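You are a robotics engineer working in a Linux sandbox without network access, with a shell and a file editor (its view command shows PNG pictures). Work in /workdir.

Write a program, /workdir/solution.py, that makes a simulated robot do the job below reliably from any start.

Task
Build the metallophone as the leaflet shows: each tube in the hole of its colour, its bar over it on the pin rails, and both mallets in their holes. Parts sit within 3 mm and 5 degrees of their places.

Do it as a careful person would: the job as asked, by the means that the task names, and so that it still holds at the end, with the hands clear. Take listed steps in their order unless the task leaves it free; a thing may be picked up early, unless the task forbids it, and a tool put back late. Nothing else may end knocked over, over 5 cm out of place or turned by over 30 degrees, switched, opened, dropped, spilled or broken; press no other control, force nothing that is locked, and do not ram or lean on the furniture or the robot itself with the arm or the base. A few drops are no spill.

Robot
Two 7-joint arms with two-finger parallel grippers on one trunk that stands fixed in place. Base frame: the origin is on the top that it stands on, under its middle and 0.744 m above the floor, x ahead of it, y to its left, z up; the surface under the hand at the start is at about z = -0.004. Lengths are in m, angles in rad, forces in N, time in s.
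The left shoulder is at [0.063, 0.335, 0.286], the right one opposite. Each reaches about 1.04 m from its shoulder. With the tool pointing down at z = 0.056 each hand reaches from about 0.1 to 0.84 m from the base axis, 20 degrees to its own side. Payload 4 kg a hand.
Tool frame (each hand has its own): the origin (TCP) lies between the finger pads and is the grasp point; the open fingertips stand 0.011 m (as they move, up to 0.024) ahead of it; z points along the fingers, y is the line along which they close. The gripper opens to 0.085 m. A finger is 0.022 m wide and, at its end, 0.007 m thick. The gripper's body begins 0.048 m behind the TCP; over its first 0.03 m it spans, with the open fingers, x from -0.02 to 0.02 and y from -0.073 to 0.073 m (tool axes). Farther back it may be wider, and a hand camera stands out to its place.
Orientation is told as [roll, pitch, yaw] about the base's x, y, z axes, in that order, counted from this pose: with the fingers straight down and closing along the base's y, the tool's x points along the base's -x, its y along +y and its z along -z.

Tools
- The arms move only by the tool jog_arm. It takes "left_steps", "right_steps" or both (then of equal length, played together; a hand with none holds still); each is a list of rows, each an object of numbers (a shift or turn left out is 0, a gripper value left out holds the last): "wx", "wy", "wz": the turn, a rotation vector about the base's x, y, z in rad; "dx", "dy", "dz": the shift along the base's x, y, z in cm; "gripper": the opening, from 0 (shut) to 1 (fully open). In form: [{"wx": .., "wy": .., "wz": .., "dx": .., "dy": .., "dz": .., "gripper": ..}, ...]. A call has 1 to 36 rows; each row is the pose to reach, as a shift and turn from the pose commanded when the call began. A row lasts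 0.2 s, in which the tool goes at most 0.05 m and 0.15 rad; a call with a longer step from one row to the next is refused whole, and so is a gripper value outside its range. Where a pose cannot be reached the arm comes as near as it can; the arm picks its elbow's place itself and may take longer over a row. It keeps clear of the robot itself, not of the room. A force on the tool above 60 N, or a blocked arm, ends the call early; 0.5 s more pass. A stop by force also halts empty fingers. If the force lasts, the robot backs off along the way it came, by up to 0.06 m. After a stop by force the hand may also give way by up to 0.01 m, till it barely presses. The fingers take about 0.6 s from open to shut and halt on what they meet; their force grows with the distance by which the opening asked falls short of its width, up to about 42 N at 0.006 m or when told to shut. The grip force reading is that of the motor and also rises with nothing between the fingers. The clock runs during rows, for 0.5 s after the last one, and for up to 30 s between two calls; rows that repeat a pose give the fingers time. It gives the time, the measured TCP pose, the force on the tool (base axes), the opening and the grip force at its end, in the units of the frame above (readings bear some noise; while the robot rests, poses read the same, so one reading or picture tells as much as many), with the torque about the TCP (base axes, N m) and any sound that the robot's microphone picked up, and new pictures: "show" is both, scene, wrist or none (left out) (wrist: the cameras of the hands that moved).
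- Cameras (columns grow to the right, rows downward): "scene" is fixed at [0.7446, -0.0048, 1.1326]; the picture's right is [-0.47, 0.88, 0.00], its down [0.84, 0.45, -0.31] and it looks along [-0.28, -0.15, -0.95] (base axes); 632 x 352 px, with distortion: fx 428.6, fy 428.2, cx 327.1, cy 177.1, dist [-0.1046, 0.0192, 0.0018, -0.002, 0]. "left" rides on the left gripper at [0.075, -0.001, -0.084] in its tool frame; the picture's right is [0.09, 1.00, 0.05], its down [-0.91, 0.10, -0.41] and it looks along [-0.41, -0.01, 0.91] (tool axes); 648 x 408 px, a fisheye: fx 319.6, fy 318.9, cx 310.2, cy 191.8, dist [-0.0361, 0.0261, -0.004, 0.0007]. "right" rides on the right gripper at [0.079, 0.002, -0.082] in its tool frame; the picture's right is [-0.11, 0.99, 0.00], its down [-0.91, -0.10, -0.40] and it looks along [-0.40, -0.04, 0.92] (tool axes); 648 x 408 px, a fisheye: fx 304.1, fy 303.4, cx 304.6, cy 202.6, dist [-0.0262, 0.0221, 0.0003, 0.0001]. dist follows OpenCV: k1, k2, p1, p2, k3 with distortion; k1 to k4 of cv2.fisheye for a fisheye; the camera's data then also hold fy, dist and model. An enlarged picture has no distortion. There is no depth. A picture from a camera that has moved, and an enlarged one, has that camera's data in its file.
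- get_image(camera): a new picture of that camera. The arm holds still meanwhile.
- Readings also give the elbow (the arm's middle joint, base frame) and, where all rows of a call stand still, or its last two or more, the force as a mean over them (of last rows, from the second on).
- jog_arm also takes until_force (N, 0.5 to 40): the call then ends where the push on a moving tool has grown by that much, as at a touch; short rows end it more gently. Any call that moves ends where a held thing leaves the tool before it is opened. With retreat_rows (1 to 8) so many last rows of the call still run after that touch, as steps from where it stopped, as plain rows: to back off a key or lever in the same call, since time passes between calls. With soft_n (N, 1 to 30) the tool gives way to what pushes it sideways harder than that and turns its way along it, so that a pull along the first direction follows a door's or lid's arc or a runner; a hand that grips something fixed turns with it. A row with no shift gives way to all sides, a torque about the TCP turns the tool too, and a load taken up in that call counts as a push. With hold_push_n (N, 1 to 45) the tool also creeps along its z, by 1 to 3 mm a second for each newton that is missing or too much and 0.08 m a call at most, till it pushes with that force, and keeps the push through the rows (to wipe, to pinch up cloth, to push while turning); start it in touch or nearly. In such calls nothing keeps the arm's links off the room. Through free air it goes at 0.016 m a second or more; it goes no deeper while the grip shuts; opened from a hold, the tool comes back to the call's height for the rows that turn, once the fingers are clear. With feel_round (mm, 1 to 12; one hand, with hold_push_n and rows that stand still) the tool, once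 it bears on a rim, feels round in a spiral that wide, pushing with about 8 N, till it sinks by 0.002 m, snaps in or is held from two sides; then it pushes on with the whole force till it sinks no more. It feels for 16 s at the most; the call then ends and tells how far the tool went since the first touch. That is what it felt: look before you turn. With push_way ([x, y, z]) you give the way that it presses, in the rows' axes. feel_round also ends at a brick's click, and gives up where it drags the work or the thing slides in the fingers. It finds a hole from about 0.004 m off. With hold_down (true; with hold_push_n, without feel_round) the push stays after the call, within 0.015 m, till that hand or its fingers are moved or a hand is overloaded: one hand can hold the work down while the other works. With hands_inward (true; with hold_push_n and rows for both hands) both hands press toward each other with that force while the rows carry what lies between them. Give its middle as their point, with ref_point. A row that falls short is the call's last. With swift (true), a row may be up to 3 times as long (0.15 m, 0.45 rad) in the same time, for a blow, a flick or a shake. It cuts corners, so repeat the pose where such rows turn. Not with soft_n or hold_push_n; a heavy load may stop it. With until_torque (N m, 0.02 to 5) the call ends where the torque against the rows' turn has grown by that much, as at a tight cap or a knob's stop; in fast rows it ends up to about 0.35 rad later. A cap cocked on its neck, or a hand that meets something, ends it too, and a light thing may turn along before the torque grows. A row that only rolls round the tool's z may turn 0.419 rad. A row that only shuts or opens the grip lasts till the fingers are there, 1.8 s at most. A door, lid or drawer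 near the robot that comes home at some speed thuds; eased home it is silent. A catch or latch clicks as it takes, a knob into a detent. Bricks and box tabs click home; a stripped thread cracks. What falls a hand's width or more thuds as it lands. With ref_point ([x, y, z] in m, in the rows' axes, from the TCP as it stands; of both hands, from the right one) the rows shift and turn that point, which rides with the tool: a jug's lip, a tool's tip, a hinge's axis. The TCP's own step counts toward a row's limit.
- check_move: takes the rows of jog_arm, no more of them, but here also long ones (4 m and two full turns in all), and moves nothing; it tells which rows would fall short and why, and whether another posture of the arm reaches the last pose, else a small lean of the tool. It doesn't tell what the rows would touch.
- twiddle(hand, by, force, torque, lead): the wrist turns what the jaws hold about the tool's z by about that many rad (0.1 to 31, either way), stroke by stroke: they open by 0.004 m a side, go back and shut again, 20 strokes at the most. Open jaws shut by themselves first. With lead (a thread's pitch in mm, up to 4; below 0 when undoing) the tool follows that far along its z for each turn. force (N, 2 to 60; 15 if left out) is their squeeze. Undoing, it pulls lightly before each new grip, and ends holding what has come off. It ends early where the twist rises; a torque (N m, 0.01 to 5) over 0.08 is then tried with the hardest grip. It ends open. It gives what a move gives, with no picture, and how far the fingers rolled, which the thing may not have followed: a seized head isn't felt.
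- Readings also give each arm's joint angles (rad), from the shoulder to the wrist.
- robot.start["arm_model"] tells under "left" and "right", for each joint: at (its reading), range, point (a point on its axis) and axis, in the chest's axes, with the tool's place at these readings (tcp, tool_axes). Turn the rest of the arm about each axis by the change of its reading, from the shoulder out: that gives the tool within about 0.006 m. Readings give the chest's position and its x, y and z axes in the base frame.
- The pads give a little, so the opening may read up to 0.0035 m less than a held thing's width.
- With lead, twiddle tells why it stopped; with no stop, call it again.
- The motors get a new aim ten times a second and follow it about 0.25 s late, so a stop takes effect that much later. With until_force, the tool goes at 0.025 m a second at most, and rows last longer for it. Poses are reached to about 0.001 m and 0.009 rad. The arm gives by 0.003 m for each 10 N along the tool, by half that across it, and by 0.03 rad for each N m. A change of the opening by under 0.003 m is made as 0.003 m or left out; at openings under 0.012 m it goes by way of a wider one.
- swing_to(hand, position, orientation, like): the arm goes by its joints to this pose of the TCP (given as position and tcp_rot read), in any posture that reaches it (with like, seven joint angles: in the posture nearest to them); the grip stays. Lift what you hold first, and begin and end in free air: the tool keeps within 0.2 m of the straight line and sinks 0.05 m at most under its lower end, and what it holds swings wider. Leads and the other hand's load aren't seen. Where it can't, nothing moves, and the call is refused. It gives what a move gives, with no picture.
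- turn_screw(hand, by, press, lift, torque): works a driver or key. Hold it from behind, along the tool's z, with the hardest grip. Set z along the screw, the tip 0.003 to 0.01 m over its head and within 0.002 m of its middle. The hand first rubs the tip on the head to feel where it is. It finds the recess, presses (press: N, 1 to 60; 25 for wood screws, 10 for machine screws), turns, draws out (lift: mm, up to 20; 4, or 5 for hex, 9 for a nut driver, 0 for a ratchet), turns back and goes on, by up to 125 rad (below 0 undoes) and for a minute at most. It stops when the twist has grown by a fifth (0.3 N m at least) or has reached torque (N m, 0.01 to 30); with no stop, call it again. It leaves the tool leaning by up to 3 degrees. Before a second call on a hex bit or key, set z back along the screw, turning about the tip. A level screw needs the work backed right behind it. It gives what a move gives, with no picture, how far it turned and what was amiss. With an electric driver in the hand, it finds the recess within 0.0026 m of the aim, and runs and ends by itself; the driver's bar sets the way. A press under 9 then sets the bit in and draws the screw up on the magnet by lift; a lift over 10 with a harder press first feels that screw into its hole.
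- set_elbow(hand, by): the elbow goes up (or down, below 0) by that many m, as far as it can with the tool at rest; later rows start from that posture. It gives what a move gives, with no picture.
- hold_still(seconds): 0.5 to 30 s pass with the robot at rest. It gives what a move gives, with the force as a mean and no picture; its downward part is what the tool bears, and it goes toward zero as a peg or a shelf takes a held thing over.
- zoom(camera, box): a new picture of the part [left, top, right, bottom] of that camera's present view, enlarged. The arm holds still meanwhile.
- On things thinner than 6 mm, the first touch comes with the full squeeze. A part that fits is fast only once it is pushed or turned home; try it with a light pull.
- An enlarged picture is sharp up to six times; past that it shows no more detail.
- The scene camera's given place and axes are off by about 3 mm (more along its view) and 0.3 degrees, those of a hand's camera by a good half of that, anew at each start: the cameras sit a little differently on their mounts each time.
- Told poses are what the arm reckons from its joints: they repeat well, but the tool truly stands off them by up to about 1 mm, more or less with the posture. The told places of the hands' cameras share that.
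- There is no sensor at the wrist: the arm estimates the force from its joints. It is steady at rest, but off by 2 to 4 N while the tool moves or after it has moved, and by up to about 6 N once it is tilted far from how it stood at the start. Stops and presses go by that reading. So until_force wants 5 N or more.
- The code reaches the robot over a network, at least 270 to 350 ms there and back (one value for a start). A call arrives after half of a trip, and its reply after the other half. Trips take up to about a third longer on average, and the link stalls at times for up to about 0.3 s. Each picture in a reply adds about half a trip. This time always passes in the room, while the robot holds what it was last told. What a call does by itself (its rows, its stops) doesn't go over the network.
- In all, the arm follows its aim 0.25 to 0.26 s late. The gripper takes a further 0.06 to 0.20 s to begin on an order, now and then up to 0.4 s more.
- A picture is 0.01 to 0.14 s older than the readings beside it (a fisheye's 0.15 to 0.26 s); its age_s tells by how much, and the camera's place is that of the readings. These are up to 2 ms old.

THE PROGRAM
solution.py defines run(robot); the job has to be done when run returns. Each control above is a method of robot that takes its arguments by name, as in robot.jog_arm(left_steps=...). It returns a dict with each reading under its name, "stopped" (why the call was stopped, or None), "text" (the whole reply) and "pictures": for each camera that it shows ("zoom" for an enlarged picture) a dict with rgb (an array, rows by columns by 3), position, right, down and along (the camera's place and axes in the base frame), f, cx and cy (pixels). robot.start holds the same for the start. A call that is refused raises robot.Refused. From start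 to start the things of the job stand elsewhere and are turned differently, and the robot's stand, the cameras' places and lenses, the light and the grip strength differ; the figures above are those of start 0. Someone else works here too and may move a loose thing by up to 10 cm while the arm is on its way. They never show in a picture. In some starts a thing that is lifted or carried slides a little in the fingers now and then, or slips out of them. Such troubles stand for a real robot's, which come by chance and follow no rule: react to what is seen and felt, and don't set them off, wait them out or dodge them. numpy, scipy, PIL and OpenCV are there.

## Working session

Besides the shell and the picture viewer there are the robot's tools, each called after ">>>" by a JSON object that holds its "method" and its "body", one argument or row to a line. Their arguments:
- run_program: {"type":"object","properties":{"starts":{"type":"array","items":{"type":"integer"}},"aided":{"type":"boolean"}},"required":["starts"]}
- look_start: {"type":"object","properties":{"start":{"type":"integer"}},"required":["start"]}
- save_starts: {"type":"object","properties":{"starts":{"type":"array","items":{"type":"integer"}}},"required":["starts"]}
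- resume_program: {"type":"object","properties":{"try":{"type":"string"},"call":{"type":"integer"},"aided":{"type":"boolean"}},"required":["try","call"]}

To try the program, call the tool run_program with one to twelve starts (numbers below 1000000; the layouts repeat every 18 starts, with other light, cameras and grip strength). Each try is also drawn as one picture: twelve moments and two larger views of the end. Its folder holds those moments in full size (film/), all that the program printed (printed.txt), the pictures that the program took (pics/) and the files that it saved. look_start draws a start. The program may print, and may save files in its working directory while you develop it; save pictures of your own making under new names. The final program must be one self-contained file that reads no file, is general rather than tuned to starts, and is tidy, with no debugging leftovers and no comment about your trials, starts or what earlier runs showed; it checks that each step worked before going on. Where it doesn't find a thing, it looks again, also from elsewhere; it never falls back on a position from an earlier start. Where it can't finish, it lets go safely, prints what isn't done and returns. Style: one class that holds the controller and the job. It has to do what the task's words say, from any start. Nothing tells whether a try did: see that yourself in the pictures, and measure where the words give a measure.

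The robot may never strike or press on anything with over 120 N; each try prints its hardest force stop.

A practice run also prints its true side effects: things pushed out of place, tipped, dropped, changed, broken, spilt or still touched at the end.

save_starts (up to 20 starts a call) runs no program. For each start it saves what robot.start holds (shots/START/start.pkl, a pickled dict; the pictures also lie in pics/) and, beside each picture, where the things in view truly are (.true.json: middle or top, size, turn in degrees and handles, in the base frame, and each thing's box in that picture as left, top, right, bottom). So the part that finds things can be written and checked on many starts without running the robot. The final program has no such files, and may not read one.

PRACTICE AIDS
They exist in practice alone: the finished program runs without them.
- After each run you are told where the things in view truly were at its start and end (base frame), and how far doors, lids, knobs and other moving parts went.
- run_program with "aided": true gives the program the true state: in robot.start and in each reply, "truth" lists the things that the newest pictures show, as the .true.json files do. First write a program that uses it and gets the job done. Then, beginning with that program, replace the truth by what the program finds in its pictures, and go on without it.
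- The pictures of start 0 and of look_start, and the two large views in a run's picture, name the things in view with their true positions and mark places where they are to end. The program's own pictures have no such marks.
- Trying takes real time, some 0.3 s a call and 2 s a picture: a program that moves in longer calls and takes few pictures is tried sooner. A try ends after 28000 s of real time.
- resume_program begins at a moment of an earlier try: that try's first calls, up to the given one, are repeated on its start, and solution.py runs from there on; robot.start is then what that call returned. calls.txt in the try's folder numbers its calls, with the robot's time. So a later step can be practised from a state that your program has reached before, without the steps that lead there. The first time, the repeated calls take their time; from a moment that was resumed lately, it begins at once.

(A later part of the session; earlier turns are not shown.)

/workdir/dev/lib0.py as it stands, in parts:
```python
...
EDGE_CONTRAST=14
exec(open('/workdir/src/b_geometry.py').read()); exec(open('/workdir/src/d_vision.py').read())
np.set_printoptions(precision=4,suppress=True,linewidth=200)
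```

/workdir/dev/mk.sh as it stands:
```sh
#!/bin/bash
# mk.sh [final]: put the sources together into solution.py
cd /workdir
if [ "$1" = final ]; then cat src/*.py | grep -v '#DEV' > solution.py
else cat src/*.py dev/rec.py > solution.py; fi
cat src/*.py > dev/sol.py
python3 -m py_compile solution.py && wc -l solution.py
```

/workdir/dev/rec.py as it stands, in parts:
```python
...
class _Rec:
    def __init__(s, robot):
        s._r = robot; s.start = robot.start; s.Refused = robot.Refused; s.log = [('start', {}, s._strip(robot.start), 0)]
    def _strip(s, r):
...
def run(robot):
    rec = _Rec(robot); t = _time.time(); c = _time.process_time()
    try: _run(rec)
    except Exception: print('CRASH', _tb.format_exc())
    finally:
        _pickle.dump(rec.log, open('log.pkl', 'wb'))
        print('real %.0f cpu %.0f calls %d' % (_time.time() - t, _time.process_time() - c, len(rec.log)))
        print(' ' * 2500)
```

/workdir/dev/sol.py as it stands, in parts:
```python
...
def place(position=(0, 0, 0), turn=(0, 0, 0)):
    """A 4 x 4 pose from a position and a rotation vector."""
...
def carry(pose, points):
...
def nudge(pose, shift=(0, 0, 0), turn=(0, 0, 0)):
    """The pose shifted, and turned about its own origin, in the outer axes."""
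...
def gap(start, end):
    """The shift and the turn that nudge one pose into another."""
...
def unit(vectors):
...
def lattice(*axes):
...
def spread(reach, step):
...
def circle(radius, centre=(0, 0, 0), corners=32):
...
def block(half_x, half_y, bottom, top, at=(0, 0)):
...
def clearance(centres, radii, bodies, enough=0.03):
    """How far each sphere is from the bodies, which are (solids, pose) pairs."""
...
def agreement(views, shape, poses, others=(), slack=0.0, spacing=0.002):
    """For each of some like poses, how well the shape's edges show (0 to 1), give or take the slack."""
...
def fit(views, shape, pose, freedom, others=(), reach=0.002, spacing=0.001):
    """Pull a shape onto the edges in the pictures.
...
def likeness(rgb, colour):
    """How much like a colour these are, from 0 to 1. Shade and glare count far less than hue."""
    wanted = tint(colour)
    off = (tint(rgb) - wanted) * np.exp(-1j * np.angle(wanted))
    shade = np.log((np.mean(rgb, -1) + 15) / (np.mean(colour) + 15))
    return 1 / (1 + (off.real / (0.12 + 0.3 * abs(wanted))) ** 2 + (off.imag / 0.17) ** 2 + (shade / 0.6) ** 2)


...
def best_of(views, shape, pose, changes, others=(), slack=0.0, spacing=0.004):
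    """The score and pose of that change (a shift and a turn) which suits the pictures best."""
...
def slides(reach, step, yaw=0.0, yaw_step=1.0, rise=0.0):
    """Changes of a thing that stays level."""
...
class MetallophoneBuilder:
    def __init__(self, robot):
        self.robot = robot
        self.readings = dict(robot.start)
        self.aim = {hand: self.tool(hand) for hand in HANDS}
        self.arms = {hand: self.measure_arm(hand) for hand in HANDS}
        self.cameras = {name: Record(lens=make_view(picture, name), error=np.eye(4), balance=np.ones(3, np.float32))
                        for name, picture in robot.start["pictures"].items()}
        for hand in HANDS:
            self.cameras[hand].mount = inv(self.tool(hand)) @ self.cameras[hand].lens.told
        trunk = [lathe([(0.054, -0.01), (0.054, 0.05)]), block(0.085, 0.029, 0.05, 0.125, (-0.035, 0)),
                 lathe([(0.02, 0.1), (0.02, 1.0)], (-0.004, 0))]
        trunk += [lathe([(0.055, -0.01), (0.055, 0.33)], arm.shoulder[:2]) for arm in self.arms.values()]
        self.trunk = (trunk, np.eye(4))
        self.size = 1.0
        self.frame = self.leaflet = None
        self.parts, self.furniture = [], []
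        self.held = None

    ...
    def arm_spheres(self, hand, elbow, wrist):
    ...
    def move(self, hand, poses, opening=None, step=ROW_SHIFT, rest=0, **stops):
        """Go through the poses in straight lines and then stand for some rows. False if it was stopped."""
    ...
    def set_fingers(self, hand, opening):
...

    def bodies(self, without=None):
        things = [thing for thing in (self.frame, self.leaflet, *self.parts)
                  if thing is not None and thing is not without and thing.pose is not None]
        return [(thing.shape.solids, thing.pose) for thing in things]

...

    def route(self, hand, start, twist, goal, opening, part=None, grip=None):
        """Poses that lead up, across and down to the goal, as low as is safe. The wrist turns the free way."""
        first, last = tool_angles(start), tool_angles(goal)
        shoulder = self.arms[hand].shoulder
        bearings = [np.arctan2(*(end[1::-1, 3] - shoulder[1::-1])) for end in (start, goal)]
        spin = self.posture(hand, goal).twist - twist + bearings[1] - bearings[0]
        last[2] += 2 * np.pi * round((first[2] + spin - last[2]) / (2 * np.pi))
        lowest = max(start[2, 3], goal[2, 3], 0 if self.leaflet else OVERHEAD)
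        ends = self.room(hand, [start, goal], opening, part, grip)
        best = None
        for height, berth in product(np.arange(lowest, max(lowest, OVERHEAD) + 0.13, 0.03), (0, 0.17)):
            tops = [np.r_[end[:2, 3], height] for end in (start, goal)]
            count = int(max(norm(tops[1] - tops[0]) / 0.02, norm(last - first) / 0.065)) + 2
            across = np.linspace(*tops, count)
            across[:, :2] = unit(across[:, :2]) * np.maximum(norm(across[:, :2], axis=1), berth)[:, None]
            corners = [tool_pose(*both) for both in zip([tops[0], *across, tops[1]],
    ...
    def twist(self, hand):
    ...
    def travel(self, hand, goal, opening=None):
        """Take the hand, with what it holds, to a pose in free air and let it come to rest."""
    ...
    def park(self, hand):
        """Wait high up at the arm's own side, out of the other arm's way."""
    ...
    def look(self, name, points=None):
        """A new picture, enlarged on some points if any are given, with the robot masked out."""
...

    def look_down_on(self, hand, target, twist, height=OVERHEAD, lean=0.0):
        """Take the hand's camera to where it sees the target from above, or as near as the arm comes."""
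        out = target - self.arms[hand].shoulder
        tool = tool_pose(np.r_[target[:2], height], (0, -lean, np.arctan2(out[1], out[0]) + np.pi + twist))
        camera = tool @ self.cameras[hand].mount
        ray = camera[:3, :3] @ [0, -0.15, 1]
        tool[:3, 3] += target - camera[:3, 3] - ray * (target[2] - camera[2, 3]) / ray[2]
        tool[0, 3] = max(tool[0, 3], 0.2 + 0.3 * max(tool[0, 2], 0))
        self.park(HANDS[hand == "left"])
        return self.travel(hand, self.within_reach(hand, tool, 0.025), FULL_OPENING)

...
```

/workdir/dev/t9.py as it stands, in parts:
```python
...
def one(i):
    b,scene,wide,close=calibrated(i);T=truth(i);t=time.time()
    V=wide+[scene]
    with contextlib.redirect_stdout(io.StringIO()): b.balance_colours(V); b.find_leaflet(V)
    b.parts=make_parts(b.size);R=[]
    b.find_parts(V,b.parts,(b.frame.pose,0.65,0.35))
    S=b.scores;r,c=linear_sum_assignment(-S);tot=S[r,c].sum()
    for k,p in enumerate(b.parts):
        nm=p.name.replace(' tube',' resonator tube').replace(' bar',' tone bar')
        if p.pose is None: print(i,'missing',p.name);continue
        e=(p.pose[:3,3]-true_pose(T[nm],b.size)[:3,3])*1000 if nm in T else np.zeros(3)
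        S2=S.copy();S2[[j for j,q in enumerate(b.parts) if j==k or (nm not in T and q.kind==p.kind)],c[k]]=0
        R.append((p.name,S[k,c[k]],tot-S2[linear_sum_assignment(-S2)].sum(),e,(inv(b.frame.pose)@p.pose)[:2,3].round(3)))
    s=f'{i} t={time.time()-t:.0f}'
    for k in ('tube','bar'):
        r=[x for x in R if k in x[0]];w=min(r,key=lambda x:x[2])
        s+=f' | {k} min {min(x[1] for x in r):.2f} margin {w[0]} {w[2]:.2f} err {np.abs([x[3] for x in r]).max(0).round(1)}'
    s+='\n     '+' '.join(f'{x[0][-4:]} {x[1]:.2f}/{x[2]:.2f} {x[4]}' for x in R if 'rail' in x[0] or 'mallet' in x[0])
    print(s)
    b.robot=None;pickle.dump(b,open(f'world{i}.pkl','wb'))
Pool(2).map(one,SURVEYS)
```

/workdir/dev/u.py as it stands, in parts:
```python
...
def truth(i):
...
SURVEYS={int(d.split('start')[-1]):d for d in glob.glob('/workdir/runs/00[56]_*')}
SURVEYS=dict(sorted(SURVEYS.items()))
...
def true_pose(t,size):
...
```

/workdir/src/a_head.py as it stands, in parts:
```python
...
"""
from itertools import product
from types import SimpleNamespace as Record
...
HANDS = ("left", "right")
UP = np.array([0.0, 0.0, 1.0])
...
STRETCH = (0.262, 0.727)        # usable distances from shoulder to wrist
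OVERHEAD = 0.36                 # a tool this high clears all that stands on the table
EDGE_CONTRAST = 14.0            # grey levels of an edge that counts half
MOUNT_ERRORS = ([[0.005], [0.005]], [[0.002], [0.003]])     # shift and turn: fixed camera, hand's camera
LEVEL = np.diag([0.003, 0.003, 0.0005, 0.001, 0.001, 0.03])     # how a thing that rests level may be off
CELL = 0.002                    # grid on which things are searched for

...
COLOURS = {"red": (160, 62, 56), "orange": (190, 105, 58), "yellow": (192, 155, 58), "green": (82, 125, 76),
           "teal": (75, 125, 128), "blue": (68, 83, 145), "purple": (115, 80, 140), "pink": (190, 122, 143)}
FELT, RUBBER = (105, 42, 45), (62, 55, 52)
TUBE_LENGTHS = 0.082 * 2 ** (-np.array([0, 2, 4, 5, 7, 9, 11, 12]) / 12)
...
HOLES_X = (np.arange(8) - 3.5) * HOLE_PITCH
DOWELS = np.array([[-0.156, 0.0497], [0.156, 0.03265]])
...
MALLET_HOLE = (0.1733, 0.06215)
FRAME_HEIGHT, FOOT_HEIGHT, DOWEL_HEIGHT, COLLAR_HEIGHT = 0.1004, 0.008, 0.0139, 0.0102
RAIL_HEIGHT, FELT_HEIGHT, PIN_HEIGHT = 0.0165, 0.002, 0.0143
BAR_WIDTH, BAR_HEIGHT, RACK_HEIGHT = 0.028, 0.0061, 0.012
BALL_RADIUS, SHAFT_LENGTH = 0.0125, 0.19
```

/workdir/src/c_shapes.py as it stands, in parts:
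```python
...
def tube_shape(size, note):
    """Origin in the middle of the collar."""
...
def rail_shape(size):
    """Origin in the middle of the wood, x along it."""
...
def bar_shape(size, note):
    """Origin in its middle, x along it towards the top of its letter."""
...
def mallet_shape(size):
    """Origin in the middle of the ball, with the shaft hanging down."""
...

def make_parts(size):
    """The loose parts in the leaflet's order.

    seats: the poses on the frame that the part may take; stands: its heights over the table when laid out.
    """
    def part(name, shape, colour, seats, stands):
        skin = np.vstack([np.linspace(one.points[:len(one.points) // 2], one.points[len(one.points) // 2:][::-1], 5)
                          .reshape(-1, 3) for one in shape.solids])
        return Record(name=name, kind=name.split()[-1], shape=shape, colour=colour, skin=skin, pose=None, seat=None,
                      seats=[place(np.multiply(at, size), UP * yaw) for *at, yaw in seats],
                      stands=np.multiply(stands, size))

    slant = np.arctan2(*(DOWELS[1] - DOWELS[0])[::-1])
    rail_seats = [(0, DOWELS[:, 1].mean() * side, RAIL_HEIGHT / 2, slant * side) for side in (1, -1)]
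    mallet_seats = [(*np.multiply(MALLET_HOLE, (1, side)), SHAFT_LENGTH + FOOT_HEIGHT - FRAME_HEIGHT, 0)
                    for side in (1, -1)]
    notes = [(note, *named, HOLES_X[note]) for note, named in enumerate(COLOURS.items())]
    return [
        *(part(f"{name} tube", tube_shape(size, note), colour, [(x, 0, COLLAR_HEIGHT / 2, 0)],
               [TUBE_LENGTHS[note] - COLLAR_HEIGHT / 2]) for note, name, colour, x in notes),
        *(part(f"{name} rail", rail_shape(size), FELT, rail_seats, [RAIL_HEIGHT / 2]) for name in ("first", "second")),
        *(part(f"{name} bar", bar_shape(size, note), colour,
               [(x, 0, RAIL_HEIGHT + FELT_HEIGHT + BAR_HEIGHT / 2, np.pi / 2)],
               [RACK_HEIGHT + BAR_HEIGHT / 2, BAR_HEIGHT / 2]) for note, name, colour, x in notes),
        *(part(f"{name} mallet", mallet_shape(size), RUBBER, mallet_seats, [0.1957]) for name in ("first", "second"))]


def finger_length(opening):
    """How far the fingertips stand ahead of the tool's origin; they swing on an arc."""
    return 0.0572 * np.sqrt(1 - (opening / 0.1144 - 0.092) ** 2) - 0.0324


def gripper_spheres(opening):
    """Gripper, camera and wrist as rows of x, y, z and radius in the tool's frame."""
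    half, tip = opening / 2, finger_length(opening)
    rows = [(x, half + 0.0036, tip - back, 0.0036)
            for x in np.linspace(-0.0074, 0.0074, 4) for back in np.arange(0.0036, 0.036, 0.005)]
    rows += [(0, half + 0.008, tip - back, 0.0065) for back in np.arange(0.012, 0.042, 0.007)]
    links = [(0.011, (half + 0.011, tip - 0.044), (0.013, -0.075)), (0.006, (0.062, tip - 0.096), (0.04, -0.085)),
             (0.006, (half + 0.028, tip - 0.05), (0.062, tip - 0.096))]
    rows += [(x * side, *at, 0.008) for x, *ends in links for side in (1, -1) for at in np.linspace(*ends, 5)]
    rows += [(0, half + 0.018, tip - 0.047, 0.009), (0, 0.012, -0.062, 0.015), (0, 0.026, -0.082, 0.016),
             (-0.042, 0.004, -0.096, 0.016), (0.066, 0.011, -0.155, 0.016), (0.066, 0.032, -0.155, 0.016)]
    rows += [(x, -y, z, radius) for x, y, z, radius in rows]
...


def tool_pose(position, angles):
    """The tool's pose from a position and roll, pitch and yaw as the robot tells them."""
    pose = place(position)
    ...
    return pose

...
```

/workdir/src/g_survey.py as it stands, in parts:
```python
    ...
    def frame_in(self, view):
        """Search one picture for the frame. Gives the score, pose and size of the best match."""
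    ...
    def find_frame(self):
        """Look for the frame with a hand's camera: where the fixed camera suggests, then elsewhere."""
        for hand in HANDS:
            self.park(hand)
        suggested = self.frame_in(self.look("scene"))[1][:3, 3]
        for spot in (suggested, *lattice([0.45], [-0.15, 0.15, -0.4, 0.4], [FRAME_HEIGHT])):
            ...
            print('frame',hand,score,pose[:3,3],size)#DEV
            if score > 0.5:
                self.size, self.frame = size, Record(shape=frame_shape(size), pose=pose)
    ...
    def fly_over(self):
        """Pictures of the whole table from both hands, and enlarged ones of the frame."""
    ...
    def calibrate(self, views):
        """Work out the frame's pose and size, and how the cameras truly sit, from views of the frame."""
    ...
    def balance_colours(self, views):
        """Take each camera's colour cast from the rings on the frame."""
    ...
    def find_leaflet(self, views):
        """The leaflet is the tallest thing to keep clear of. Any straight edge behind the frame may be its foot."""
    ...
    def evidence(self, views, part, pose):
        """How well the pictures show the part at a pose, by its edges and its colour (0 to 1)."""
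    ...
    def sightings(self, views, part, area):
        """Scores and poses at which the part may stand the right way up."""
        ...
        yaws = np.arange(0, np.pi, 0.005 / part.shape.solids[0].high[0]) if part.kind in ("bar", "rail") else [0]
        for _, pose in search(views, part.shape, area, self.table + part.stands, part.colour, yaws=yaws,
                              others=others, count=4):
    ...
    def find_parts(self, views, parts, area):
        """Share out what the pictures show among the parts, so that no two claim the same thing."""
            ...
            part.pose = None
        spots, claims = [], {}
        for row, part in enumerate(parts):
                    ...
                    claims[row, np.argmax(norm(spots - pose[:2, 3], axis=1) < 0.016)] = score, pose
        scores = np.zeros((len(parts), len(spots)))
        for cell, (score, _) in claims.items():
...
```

```bash
cd /workdir; python3 - <<'E'
s=open('/workdir/src/c_shapes.py').read()
a=s.index('def make_parts');b=s.index('def finger_length')
s=s[:a]+'''def make_parts(size):
    """The loose parts in the leaflet's order.

    seats: where on the frame it may go; stands: heights of its origin over the table when it is laid out;
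    bite: how far past its origin the fingertips go; skin: points that span it.
    """
    def part(name, shape, colour, seats, stands, bite):
        kind, corners = name.split()[-1], np.vstack([one.points for one in shape.solids])
        spans = zip(corners.min(0), corners.max(0))
        return Record(name=name, kind=kind, round=kind in ("tube", "mallet"), shape=shape, colour=colour, bite=bite,
                      skin=lattice(*(np.linspace(low, high, int((high - low) / 0.015) + 2) for low, high in spans)),
                      seats=[place(np.multiply(at, size), UP * yaw) for *at, yaw in seats],
                      stands=np.multiply(stands, size), pose=None, seated=False)

    slant = np.arctan2(*(DOWELS[1] - DOWELS[0])[::-1])
    on_dowels = [(0, DOWELS[:, 1].mean() * side, RAIL_HEIGHT / 2, slant * side) for side in (1, -1)]
    in_holes = [(MALLET_HOLE[0], MALLET_HOLE[1] * side, SHAFT_LENGTH + FOOT_HEIGHT - FRAME_HEIGHT, 0) for side in (1, -1)]
    on_felt = RAIL_HEIGHT + FELT_HEIGHT + BAR_HEIGHT / 2
    tubes, bars, rails, mallets = [], [], [], []
    for note, (name, colour) in enumerate(COLOURS.items()):
        tubes.append(part(f"{name} tube", tube_shape(size, note), colour, [(HOLES_X[note], 0, COLLAR_HEIGHT / 2, 0)],
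                          [TUBE_LENGTHS[note] - COLLAR_HEIGHT / 2], 0.007))
        bars.append(part(f"{name} bar", bar_shape(size, note), colour, [(HOLES_X[note], 0, on_felt, np.pi / 2)],
                         [RACK_HEIGHT + BAR_HEIGHT / 2, BAR_HEIGHT / 2], 0.004))
    for name in ("first", "second"):
        rails.append(part(f"{name} rail", rail_shape(size), FELT, on_dowels, [RAIL_HEIGHT / 2], 0.004))
        mallets.append(part(f"{name} mallet", mallet_shape(size), RUBBER, in_holes, [0.1957], 0.009))
    return tubes + rails + bars + mallets


'''+s[b:]
open('/workdir/src/c_shapes.py','w').write(s)

s=open('/workdir/src/b_geometry.py').read()
s=s.rstrip('\n')+'''


def in_axes(pose, changes):
    """Rows of shifts and turns, given in the axes of a pose, in the outer axes."""
    return changes @ np.kron(np.eye(2), pose[:3, :3].T)


def cheapest_first(options, surcharge):
    """Yield (cost, option) pairs by rising cost; the slow surcharge is only worked out for those in question."""
    queue = sorted((cost, index, False) for index, (cost, _) in enumerate(options) if cost < np.inf)
    while queue:
        cost, index, complete = heappop(queue)
        if complete:
            yield cost, options[index][1]
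        elif (cost := cost + surcharge(options[index][1])) < np.inf:
            heappush(queue, (cost, index, True))


'''
open('/workdir/src/b_geometry.py','w').write(s)
s=open('/workdir/src/a_head.py').read()
s=s.replace("from itertools import product","from heapq import heappop, heappush\nfrom itertools import islice, product")
s=s.replace("EDGE_CONTRAST =","HOVER = 0.04                    # height over its grip from which a part is measured\nEDGE_CONTRAST =")
open('/workdir/src/a_head.py','w').write(s)
s=open('/workdir/src/e_search.py').read()
s=s.replace("(shade / 0.6)","(shade / 0.8)")
open('/workdir/src/e_search.py','w').write(s)

s=open('/workdir/src/g_survey.py').read()
a=s.index('        spots, claims = [], {}');b=s.index('        scores = np.zeros((len(parts)')
s=s[:a]+'''        found = [(score, row, pose) for row, part in enumerate(parts) for score, pose in self.sightings(views, part, area)]
        spots, claims = [], {}
        for score, row, pose in sorted(found, key=lambda one: -one[0]):
            core = carry(pose, parts[row].skin * 0.6)
            if score > 0.25 and clearance(core, 0, self.bodies()).min() > 0:
                same = [spot for spot, body in enumerate(spots) if clearance(core, 0, [body]).min() < 0]
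                claims.setdefault((row, same[0] if same else len(spots)), (score, pose))
                spots += [] if same else [(parts[row].shape.solids, pose)]
'''+s[b:]
s+='''    def furnish(self):
        """The table, the racks under the bars and the block that holds the mallets."""
        self.ground = [([block(2, 2, -0.1, 0)], place(UP * self.table))]
        rack = [block(0.07, 0.04, 0, 0.005), *(block(0.025, 0.04, 0, RACK_HEIGHT * self.size, (x, 0)) for x in (-0.046, 0.046))]
        balls = [part.pose[:2, 3] for part in self.parts if part.kind == "mallet" and part.pose is not None]
        for part in self.parts:
            if part.kind == "bar" and part.pose is not None and part.pose[2, 3] > self.table + part.stands.mean():
                self.ground.append((rack, nudge(part.pose, UP * (self.table - part.pose[2, 3]))))
        if balls:
            stand = place((*np.mean(balls, 0), self.table), UP * np.arctan2(*(balls[-1] - balls[0])[::-1]))
            self.furniture.append(([block(0.06, 0.031, 0, 0.042 * self.size)], stand))

    def survey(self):
        """Find the frame, calibrate the cameras on it and find all other things. Gives whether that worked."""
        if not self.find_frame():
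            return False
        wide, close = self.fly_over()
        wide.append(self.overview())
        if not self.calibrate(close + wide[-1:]):
            return False
        self.balance_colours(wide)
        self.find_leaflet(wide)
        self.parts = make_parts(self.size)
        self.find_parts(wide, self.parts, (self.frame.pose, 0.65, 0.35))
        self.furnish()
        return True

'''
s=s.replace('''        for hand in HANDS:
            self.park(hand)
        suggested = self.frame_in(self.look("scene"))[1][:3, 3]''','''        suggested = self.frame_in(self.overview())[1][:3, 3]''')
s=s.replace("if score > 0.5:","if score > 0.42:")
open('/workdir/src/g_survey.py','w').write(s)

s=open('/workdir/src/f_arms.py').read()
s=s.replace('''        self.trunk = (trunk, np.eye(4))
        self.size = 1.0
        self.frame = self.leaflet = None
        self.parts, self.furniture = [], []
''','''        self.size, self.table = 1.0, 0.0
        self.frame = self.leaflet = None
        self.parts, self.ground, self.furniture = [], [], [(trunk, np.eye(4))]
''')
a=s.index('    def bodies');b=s.index('    def route')
s=s[:a]+'''    def bodies(self, without=None, built=(True, False)):
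        """The known things; built picks the frame with what sits on it, the others, or both."""
        things = [(self.frame, True), (self.leaflet, False), *((part, part.seated) for part in self.parts)]
        return [(thing.shape.solids, thing.pose) for thing, on_frame in things
                if thing is not None and thing is not without and thing.pose is not None and on_frame in built]

    def arm_room(self, hand, tools, without=None):
        """The free room round the arm's links at each pose of the tool."""
        postures = [self.posture(hand, tool) for tool in tools]
        links = np.array([self.arm_spheres(hand, posture.elbow, posture.wrist) for posture in postures])
        return clearance(links[..., :3], links[..., 3], self.bodies(without)).min(1)

    def room(self, hand, tools, opening, part=None, grip=None):
        """The free room round the arm, the hand and the part in its grip, at each pose."""
        load = carry(inv(grip), part.skin) if part else ()
        return np.minimum(hand_room(tools, opening, self.bodies(part) + self.furniture + self.ground, load),
                          self.arm_room(hand, tools, part))

'''+s[b:]
s=s.replace("0 if self.leaflet else OVERHEAD","0 if self.ground else OVERHEAD")
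s=s.replace('''    def look_down_on(''','''    def overview(self):
        for hand in HANDS:
            self.park(hand)
        return self.look("scene")

    def look_down_on(''')
open('/workdir/src/f_arms.py','w').write(s)

s=open('/workdir/src/c_shapes.py').read()
s=s.replace('''def tool_pose(''','''def hand_room(tools, opening, bodies, load=()):
    """The free room round the hand, and round some points that ride with it, at each pose."""
    tools = np.array(tools)
    spheres = np.vstack([gripper_spheres(opening), np.pad(np.reshape(load, (-1, 3)), ((0, 0), (0, 1)))])
    centres = spheres[:, :3] @ tools[:, :3, :3].transpose(0, 2, 1) + tools[:, None, :3, 3]
    return clearance(centres, spheres[:, 3], bodies).min(1)


def tool_pose(''').replace("def gripper_spheres(opening):","@lru_cache\ndef gripper_spheres(opening):")
open('/workdir/src/c_shapes.py','w').write(s)
s=open('/workdir/src/a_head.py').read()
s=s.replace("from heapq","from functools import lru_cache\nfrom heapq")
open('/workdir/src/a_head.py','w').write(s)
E
cat > src/h_plan.py <<'E'
    # ------------------------------------------------------------ planning

    def strain(self, hand, tool, rise):
        """How awkward a pose, and the one that far above it, are for the arm; infinite beyond its limits."""
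        spare = np.array([[(posture.stretch - STRETCH[0]) / 0.04, (STRETCH[1] - posture.stretch) / 0.02,
                           (2.9 - abs(posture.twist)) / 0.7, (2.0 - posture.bend) / 0.15, (posture.bend - 0.3) / 0.3]
                          for posture in (self.posture(hand, tool), self.posture(hand, nudge(tool, UP * rise)))]).min(0)
        if spare.min() < 0 or any(hand == other and np.allclose(tool, pose, atol=0.12) and
                                  norm(gap(tool, pose)[0]) < 0.02 for other, pose in self.unreached):
            return np.inf
        return np.arccos(min(-tool[2, 2], 1)) + ((1 - spare).clip(0) ** 2).sum()

    def crowding(self, grasp, part, bodies):
        """How tight the way straight down to a grasp is; infinite where the hand or the arm would touch."""
        column = [nudge(grasp.tool, UP * rise) for rise in np.arange(0, 0.125, 0.012)]
        free = min(hand_room(column, grasp.opening, bodies + self.furniture).min(),
                   self.arm_room(grasp.hand, column[:1], part)[0] / 2)
        return np.inf if free < 0.0025 else 0.7 * max(1 - free / 0.014, 0) ** 2

    def grasps(self, part):
        """Costs and ways in which a hand might take the part as it lies."""
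        axis = part.pose[:3, 2]
        if part.round and abs(axis[2]) > 0.95:
            closings = unit(np.cross(axis, circle(1, corners=24)))
        else:
            closings = np.outer([1, -1], unit(np.cross(axis, UP)) if part.round else part.pose[:3, 1])
        rolls, offsets = ([0], [0]) if part.round else (spread(0.36, 0.09), spread(0.037, 0.037) * self.size)
        options = []
        for closing, pitch, roll in product(closings, spread(0.8, 0.2), rolls):
            ahead = unit(np.cross(UP, closing))
            axes = place(part.pose[:3, 3])
            axes[:3, :3] = np.c_[ahead, closing, np.cross(ahead, closing)]
            axes = axes @ place(turn=(roll, 0, 0)) @ place(turn=(0, pitch, 0))
            for offset, hand in product(offsets, HANDS):
                spot = nudge(axes, offset * part.pose[:3, 0])
                corner = np.clip(pitch / 0.3, -1, 1) * (part.bite - 0.011)
                tool = spot @ place((-corner, 0, part.bite - finger_length(part.shape.width)))
                cost = self.strain(hand, tool, HOVER) + 2 * abs(roll) + 14 * abs(offset)
                cost += 0.02 * abs(self.posture(hand, tool).twist - self.twist(hand))
                options += [(cost + 120 * shy, Record(hand=hand, tool=tool @ place((0, 0, -shy)),
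                                                      opening=part.shape.width + 0.01 + 0.008 * abs(roll)))
                            for shy in (0, 0.002, 0.004)]
        return options

    def free_seats(self, part):
        """The part's seats that no other part has taken. Those of bars follow the pins as they were measured."""
        taken = [other.pose[:3, 3] for other in self.parts if other.seated and other is not part]
        seats = [self.frame.pose @ seat for seat in part.seats]
        return [seat for seat in seats if all(norm(seat[:3, 3] - at) > 0.008 for at in taken)]

    def releases(self, hand, part, grip, goals, drop):
        """Ways to let go of the held part at one of the goals, or at most drop above it, cheapest first."""
        def surcharge(release):
            heights = np.arange(0, drop + 0.0005, 0.001)
            under = self.bodies(part, built=[True]) + self.ground
            clear = hand_room([nudge(release.tool, UP * height) for height in heights], release.opening, under) > 0.001
            if not clear[-1]:
                return np.inf
            release.drop = heights[len(clear) - np.argmin(np.r_[clear[::-1], False])]
            return 40 * release.drop + self.crowding(release, part, self.bodies(part, built=[False]))

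        options = []
        for goal, spin in product(goals, np.arange(0, 2 * np.pi, np.pi / (12 if part.round else 1))):
            tool = goal @ place(turn=UP * spin) @ grip
            cost = self.strain(hand, tool, part.shape.entry + 0.015) + (1.5 if part.kind == "bar" and spin else 0)
            options.append((cost, Record(hand=hand, tool=tool, opening=part.shape.width + 0.006)))
        return cheapest_first(options, surcharge)

    def plans(self, part, goals, drop):
        """Grasps that serve both to take the part and to put it at one of the goals, cheapest first."""
        def surcharge(grasp):
            if hand_room([grasp.tool], grasp.opening, self.ground)[0] < 0.0008:
                return np.inf
            cost = self.crowding(grasp, part, self.bodies(part))
            if cost < np.inf:
                ways = self.releases(grasp.hand, part, inv(part.pose) @ grasp.tool, goals, drop)
                more, grasp.release = next(ways, (np.inf, None))
                cost += more
            return cost

        return cheapest_first(self.grasps(part), surcharge)

E
sed -i 's/        self.held = None/        self.held, self.unreached = None, []/' src/f_arms.py
dev/mk.sh; cd dev; sed -i "s/    b.robot=None;pickle/    b.furnish();b.robot=None;pickle/" t9.py; OMP_NUM_THREADS=1 python3 t9.py | cut -c1-170
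cat > t11.py <<'E'
from u import *
from sol import *
import time,sys
from multiprocessing import Pool
def one(i):
    b=pickle.load(open(f'world{i}.pkl','rb'));out=[];t=time.time()
    for p in b.parts:
        if p.kind=='bar':
            if p.pose[:3,0]@true_pose(truth(i)[p.name.replace(' bar',' tone bar')],1)[:3,0]<0: p.pose=p.pose@place(turn=UP*np.pi)
        c,g=next(b.plans(p,b.free_seats(p),min(p.shape.entry-0.004,0.012)),(None,None))
        if g is None: out.append(p.name+' NONE');p.pose=b.free_seats(p)[0]
        else:
            G=inv(p.pose)@g.tool;roll=np.arcsin(G[2,1]);pit=np.arcsin(G[2,0]);p.pose=g.release.tool@inv(G)
            if c>0.7: out.append(f'{p.name} {c:.2f} {g.hand[0]} p{pit:.1f} r{roll:.2f} o{carry(G,UP*.02)[0]*1000:.0f} d{g.release.drop*1000:.0f}'+(' FLIP' if p.kind=='bar' and p.pose[:3,0]@b.frame.pose[:3,1]<0 else ''))
        p.seated=True
    print(i,round(time.time()-t),'; '.join(out))
Pool(2).map(one,SURVEYS)
E
OMP_NUM_THREADS=1 python3 t11.py
```

```text
1131 solution.py
0 t=49 | tube min 0.40 margin yellow tube 0.40 err [1.  1.  0.6] | bar min 0.70 margin purple bar 0.11 err [0.5 1.3 0.2]
     rail 0.73/0.73 [-0.017 -0.125] rail 0.74/0.74 [-0.018 -0.189] llet 0.70/0.70 [0.077 0.143] llet 0.75/0.75 [0.134 0.162]
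2 t=50 | tube min 0.53 margin purple tube 0.45 err [0.9 1.  0.4] | bar min 0.69 margin blue bar 0.11 err [0.7 0.4 0.7]
     rail 0.35/0.35 [-0.043 -0.121] rail 0.59/0.59 [-0.027 -0.2  ] llet 0.64/0.64 [0.102 0.153] llet 0.44/0.44 [0.043 0.15 ]
7 t=52 | tube min 0.54 margin teal tube 0.29 err [0.8 0.4 1.1] | bar min 0.55 margin red bar 0.10 err [0.5 0.8 1.8]
     rail 0.76/0.56 [ 0.033 -0.123] rail 0.74/0.54 [-0.053 -0.181] llet 0.73/0.73 [0.011 0.205] llet 0.65/0.65 [0.075 0.193]
8 t=47 | tube min 0.55 margin pink tube 0.39 err [1.4 0.6 0.8] | bar min 0.69 margin green bar 0.08 err [0.5 1.1 1.1]
     rail 0.57/0.57 [ 0.002 -0.15 ] rail 0.57/0.57 [-0.02  -0.191] llet 0.64/0.64 [0.06  0.158] llet 0.74/0.74 [0.12  0.149]
13 t=44 | tube min 0.62 margin teal tube 0.62 err [1.1 1.2 0.4] | bar min 0.58 margin teal bar 0.12 err [0.8 1.7 0.2]
     rail 0.68/0.53 [-0.018 -0.205] rail 0.67/0.53 [ 0.094 -0.115] llet 0.72/0.72 [0.124 0.182] llet 0.64/0.64 [0.071 0.181]
17 t=45 | tube min 0.60 margin purple tube 0.44 err [1.3 1.4 0.9] | bar min 0.57 margin teal bar 0.04 err [1.8 1.7 1.8]
     rail 0.71/0.71 [ 0.02  -0.116] rail 0.70/0.70 [-0.045 -0.178] llet 0.68/0.24 [0.093 0.17 ] llet 0.66/0.22 [0.037 0.148]
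0 17 first rail 1.49 r p-0.0 r-0.27 o0 d0; yellow bar 0.86 r p-0.0 r-0.00 o-0 d5; green bar 0.82 r p0.2 r0.00 o-5 d8; purple bar 1.18 r p0.2 r-0.09 o-5 d10
2 25 purple tube 0.71 l p-0.2 r0.00 o-2 d4; first rail 1.79 l p-0.0 r0.27 o-0 d0; green bar 0.82 l p-0.0 r-0.00 o-0 d7
7 18 first rail 1.99 r p-0.0 r-0.36 o-0 d0; yellow bar 1.50 r p0.2 r0.00 o5 d8; green bar 0.98 r p0.2 r0.00 o-4 d6; blue bar 1.80 r p0.2 r0.09 o5 d9; purple bar 0.77 r p0.2 r-0.00 o-5 d8
8 22 yellow bar 0.75 r p0.2 r0.00 o-5 d8; purple bar 1.20 r p0.2 r-0.09 o-4 d8; pink bar 0.87 r p-0.0 r0.00 o-0 d7
13 20 second rail 1.98 r p0.0 r-0.36 o0 d0; yellow bar 1.13 r p0.2 r-0.09 o-5 d10
17 21 first rail 1.67 r p-0.0 r0.27 o-0 d0; orange bar 0.89 r p0.0 r-0.09 o0 d9; teal bar 1.22 r p-0.4 r-0.00 o6 d8; blue bar 1.81 r p-0.4 r0.27 o6 d0
3 28 second rail 1.43 l p0.0 r0.27 o-0 d0; orange bar 0.72 l p0.0 r0.00 o0 d7; yellow bar 0.88 l p-0.0 r0.00 o-0 d7
4 19 second rail 1.13 r p-0.0 r-0.18 o-0 d0
9 16 second rail 1.45 r p0.0 r-0.27 o-0 d0; teal bar 0.72 r p0.0 r0.00 o0 d7
11 25 green tube 0.96 r p0.4 r-0.00 o4 d3; second rail 2.06 l p-0.0 r-0.36 o0 d0; yellow bar 1.27 r p0.2 r0.18 o-5 d3; green bar 0.78 l p0.0 r-0.00 o-0 d7
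```

```bash
cd /workdir; python3 - <<'E'
s=open('/workdir/src/g_survey.py').read()
s=s.replace("self.table + part.stands, part.colour","self.table + part.stands[:1], part.colour")
open('/workdir/src/g_survey.py','w').write(s)
E
cat > src/i_work.py <<'E'
    # ------------------------------------------------------------ measuring from close by

    def tool_in(self, view):
        """The tool's pose when a picture was taken; this is finer than the readings."""
        return view.told @ inv(self.cameras[view.camera].mount)

    def shift_frame(self, pose):
        for part in self.parts:
            if part.seated:
                part.pose = pose @ inv(self.frame.pose) @ part.pose
        self.frame.pose = pose

    def measure_frame(self, view, reach=0.003):
        """Gives whether the picture shows the frame about where it was."""
        others = self.bodies(self.frame)
        pose = fit([view], self.frame.shape, self.frame.pose, STEADY, others, reach)
        score = agreement([view], self.frame.shape, [pose], others)[0]
        self.note('frame', score, gap(self.frame.pose, pose))#DEV
        if score > 0.3:
            self.shift_frame(pose)
        return score > 0.3

    def measure_held(self, view, afresh):
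        """Where the held part sits in the fingers, between which it may have slid. Gives whether it shows."""
        part, tool = self.held.part, self.tool_in(view)
        pose = tool @ inv(self.held.grip)
        old = pose#DEV
        if afresh:
            slid = lattice(spread(0.006, 0.002), [0], spread(0.008, 0.002), [0], spread(0.2, 0.02), [0])
            _, pose = best_of([view], part.shape, pose, in_axes(tool, slid), slack=0.001)
        pose = fit([view], part.shape, pose, in_axes(tool, IN_HAND), reach=0.0025 if afresh else 0.001)
        score = agreement([view], part.shape, [pose])[0]
        self.note('held', score, [c @ tool[:3, :3] for c in gap(old, pose)])#DEV
        if score > 0.35:
            part.pose, self.held.grip = pose, inv(pose) @ tool
        return score > 0.35

    # ------------------------------------------------------------ the job

    def pick(self, part, grasp):
        hand, grip = grasp.hand, inv(part.pose) @ grasp.tool
        self.park(HANDS[hand == "left"])
        if not self.travel(hand, nudge(grasp.tool, UP * HOVER), grasp.opening):
            return False
        view = self.look(hand, carry(part.pose, part.skin * 1.2))
        _, pose = best_of([view], part.shape, part.pose, slides(0.005, 0.001), self.bodies(part), 0.0007)
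        pose = fit([view], part.shape, pose, LEVEL, self.bodies(part))
        self.note('pick', self.evidence([view], part, pose), gap(part.pose, pose))#DEV
        part.pose = pose
        self.show(view, 'pick')#DEV
        tool = part.pose @ grip
        self.move(hand, [nudge(tool, UP * 0.02), tool], until_force=10)
        self.set_fingers(hand, 0)
        self.note('closed', self.opening(hand) * 1000, gap(tool, self.tool(hand)))#DEV
        if abs(self.opening(hand) - part.shape.width) > 0.005:
            self.set_fingers(hand, grasp.opening)
            self.move(hand, [nudge(self.aim[hand], UP * HOVER)])
            return False
        self.held = Record(hand=hand, part=part, grip=grip)
        return self.move(hand, [nudge(self.aim[hand], UP * (0.06 if part.kind == "mallet" else 0.02))], step=0.01)

    def deliver(self, release):
        hand, part = self.held.hand, self.held.part
        seat = inv(self.frame.pose) @ release.tool @ inv(self.held.grip)
        rise = part.shape.entry + 0.012
        if not self.travel(hand, nudge(release.tool, UP * rise)):
            return False
        for turn in range(5):
            goal = self.frame.pose @ seat
            part.pose = self.tool(hand) @ inv(self.held.grip)
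            view = self.look(hand, np.vstack([carry(part.pose, part.skin), goal[:3, 3] + circle(0.06)]))
            self.measure_held(view, turn == 0)
            self.measure_frame(view)
            self.show(view, 'held')#DEV
            goal = self.frame.pose @ seat
            miss = carry(part.pose, part.shape.tips) - carry(goal, part.shape.tips) - UP * part.shape.entry
            print('   miss', (miss * 1000).round(2).tolist(), gap(goal, part.pose)[1].round(3))#DEV
            if turn and norm(miss[:, :2], axis=1).max() < 0.0004:
                break
            wanted = nudge(goal, UP * (part.shape.entry + 0.003)) @ self.held.grip
            aim = nudge(self.aim[hand], *gap(self.tool_in(view), wanted))
            self.move(hand, [nudge(aim, UP * 0.008), aim], step=0.004, rest=2)
        down = part.pose[2, 3] - goal[2, 3] - release.drop
        before = self.tool(hand)
        self.move(hand, [nudge(self.aim[hand], -UP * down)], step=0.004, until_force=8)
        self.note('down', down * 1000, gap(before, self.tool(hand)))#DEV
        print('   force', self.readings[hand + '_force'])#DEV
        self.set_fingers(hand, self.opening(hand) + 0.006)
        self.held = None
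        self.move(hand, [nudge(self.aim[hand], UP * 0.03)], step=0.015, rest=1)
        part.pose, part.seated = goal, True
        view = self.look(hand, np.vstack([carry(part.pose, part.skin), goal[:3, 3] + circle(0.06)]))
        self.measure_frame(view)
        pose = fit([view], part.shape, part.pose, np.diag([0.003] * 3 + [0.03] * 3), self.bodies(part), 0.003)
        self.note('seated', self.evidence([view], part, pose), [c @ self.frame.pose[:3, :3] for c in gap(part.pose, pose)])#DEV
        part.pose = pose
        self.show(view, 'seated')#DEV
        return True

    def build(self):
        self.survey()
        for part in self.parts:
            _, grasp = next(self.plans(part, self.free_seats(part), min(part.shape.entry - 0.004, 0.012)))
            print(part.name, grasp.hand, round(_, 2), self.readings['clock'], len(self.robot.log))#DEV
            if not (self.pick(part, grasp) and self.deliver(grasp.release)):
                print("failed", part.name)
                self.held = None
                part.pose = None
        self.overview()
E
cat > src/z_tail.py <<'E'


def run(robot):
    MetallophoneBuilder(robot).build()
E
python3 - <<'E'
s=open('/workdir/src/a_head.py').read()
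s=s.replace("CELL = 0.002 ","STEADY = np.diag([0.0015, 0.0015, 0.001, 0.002, 0.002, 0.005])\nIN_HAND = np.diag([0.003, 0.0015, 0.003, 0.02, 0.04, 0.02])\nCELL = 0.002 ")
open('/workdir/src/a_head.py','w').write(s)
E
cat >> dev/rec.py <<'E'
def _note(self, what, score, change):
    print('   %s %.2f %s %s' % (what, score, (change[0] * 1000).round(1).tolist(), (change[1] * 1000).round().astype(int).tolist()))
def _show(self, view, label):
    things = {p.name: (p.pose, p.seated) for p in self.parts}
    self.robot.shown.append((len(self.robot.log) - 1, label, view.camera, view.pose, np.packbits(view.mask), self.size, self.frame.pose, things, self.held.part.name if self.held else None))
MetallophoneBuilder.note, MetallophoneBuilder.show = _note, _show
E
sed -i "s/s._r = robot; s.start/s.shown = []; s._r = robot; s.start/; s/        _pickle.dump(rec.log, open('log.pkl', 'wb'))/        _pickle.dump(rec.log, open('log.pkl', 'wb')); _pickle.dump(rec.shown, open('shown.pkl', 'wb'))/" dev/rec.py
dev/mk.sh
```

```text
1245 solution.py
```

>>> {"method": "run_program", "body": {
  "starts": [4,9]
}}

```text
start 4: the program ran to its end; ended at 826 s after 391 calls; force stops 0; side effects: wg mallet0 is still touched; picture: runs/008_start4/film.png
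truly, at the start (base frame, m): red resonator tube middle [0.424, -0.472, 0.037], turned 101.0 degrees; red tone bar middle [0.615, -0.406, 0.009], turned 29.0 degrees; orange resonator tube middle [0.148, -0.063, 0.033], turned 167.0 degrees; orange tone bar middle [0.231, 0.108, 0.009], turned -149.0 degrees; yellow resonator tube middle [0.108, 0.201, 0.028], turned 145.0 degrees; yellow tone bar middle [0.665, -0.376, 0.009], turned -151.0 degrees; green resonator tube middle [0.185, -0.027, 0.026], turned 124.0 degrees; green tone bar middle [0.568, -0.438, 0.009], turned -151.0 degrees; teal resonator tube middle [0.61, -0.538, 0.023], turned 93.0 degrees; teal tone bar middle [0.373, 0.213, 0.009], turned 52.0 degrees; blue resonator tube middle [0.36, -0.313, 0.02], turned 74.0 degrees; blue tone bar middle [0.278, 0.147, 0.009], turned -150.0 degrees; purple resonator tube middle [0.115, 0.011, 0.017], turned 133.0 degrees; purple tone bar middle [0.329, 0.173, 0.009], turned 39.0 degrees; pink resonator tube middle [0.528, -0.535, 0.016], turned 111.0 degrees; pink tone bar middle [0.716, -0.338, 0.009], turned -156.0 degrees
truly, at the end (base frame, m): red resonator tube middle [0.482, -0.287, 0.067], turned 101.0 degrees; red tone bar middle [0.482, -0.287, 0.128], turned -58.0 degrees; orange resonator tube middle [0.501, -0.266, 0.114], turned 31.0 degrees; orange tone bar middle [0.462, -0.253, 0.128], turned -58.0 degrees; yellow resonator tube middle [0.108, 0.201, 0.028], turned 145.0 degrees; yellow tone bar middle [0.445, -0.221, 0.133], turned 124.0 degrees; green resonator tube middle [0.422, -0.186, 0.078], turned 19.0 degrees; green tone bar middle [0.424, -0.187, 0.134], turned 123.0 degrees; teal resonator tube middle [0.402, -0.153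, 0.081], turned 152.0 degrees; teal tone bar middle [0.405, -0.154, 0.135], turned 124.0 degrees; blue resonator tube middle [0.382, -0.119, 0.084], turned -62.0 degrees; blue tone bar middle [0.384, -0.12, 0.135], turned -57.0 degrees; purple resonator tube middle [0.351, -0.084, 0.111], turned -149.0 degrees; purple tone bar middle [0.363, -0.084, 0.136], turned 122.0 degrees; pink resonator tube middle [0.342, -0.051, 0.089], turned -174.0 degrees; pink tone bar middle [0.342, -0.05, 0.138], turned 122.0 degrees

start 9: the program ran to its end; ended at 699 s after 322 calls; force stops 0; side effects: wg tube3 on the floor; wg bar3 was dropped, not set down; picture: runs/008_start9/film.png
truly, at the start (base frame, m): red resonator tube middle [0.116, -0.051, 0.041], turned 109.0 degrees; red tone bar middle [0.328, 0.151, 0.013], turned -147.0 degrees; orange resonator tube middle [0.105, 0.085, 0.036], turned 100.0 degrees; orange tone bar middle [0.649, -0.469, 0.013], turned 21.0 degrees; yellow resonator tube middle [0.529, -0.661, 0.032], turned 88.0 degrees; yellow tone bar middle [0.189, 0.059, 0.013], turned 34.0 degrees; green resonator tube middle [0.06, -0.062, 0.03], turned 125.0 degrees; green tone bar middle [0.708, -0.458, 0.013], turned 23.0 degrees; teal resonator tube middle [0.469, -0.603, 0.027], turned 106.0 degrees; teal tone bar middle [0.277, 0.115, 0.013], turned -139.0 degrees; blue resonator tube middle [0.395, -0.553, 0.024], turned 84.0 degrees; blue tone bar middle [0.237, 0.086, 0.013], turned -145.0 degrees; purple resonator tube middle [0.253, -0.039, 0.021], turned 107.0 degrees; purple tone bar middle [0.595, -0.491, 0.013], turned 17.0 degrees; pink resonator tube middle [0.468, -0.501, 0.02], turned 125.0 degrees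; pink tone bar middle [0.539, -0.5, 0.013], turned -153.0 degrees
truly, at the end (base frame, m): red resonator tube middle [0.444, -0.353, 0.07], turned -150.0 degrees; red tone bar middle [0.443, -0.354, 0.125], turned -60.0 degrees; orange resonator tube middle [0.425, -0.319, 0.075], turned -6.0 degrees; orange tone bar middle [0.424, -0.32, 0.125], turned -60.0 degrees; yellow resonator tube middle [0.529, -0.661, 0.032], turned 88.0 degrees; yellow tone bar middle [0.406, -0.286, 0.125], turned 120.0 degrees; green resonator tube middle [0.349, 0.311, -0.727], turned -158.0 degrees; green tone bar middle [0.708, -0.457, 0.013], turned 23.0 degrees; teal resonator tube middle [0.469, -0.603, 0.027], turned 106.0 degrees; teal tone bar middle [0.278, 0.116, 0.013], turned -140.0 degrees; blue resonator tube middle [0.348, -0.187, 0.087], turned 160.0 degrees; blue tone bar middle [0.235, 0.085, 0.013], turned -141.0 degrees; purple resonator tube middle [0.329, -0.153, 0.116], turned 65.0 degrees; purple tone bar middle [0.329, -0.154, 0.134], turned -59.0 degrees; pink resonator tube middle [0.309, -0.12, 0.091], turned 35.0 degrees; pink tone bar middle [0.309, -0.121, 0.125], turned 120.0 degrees
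```

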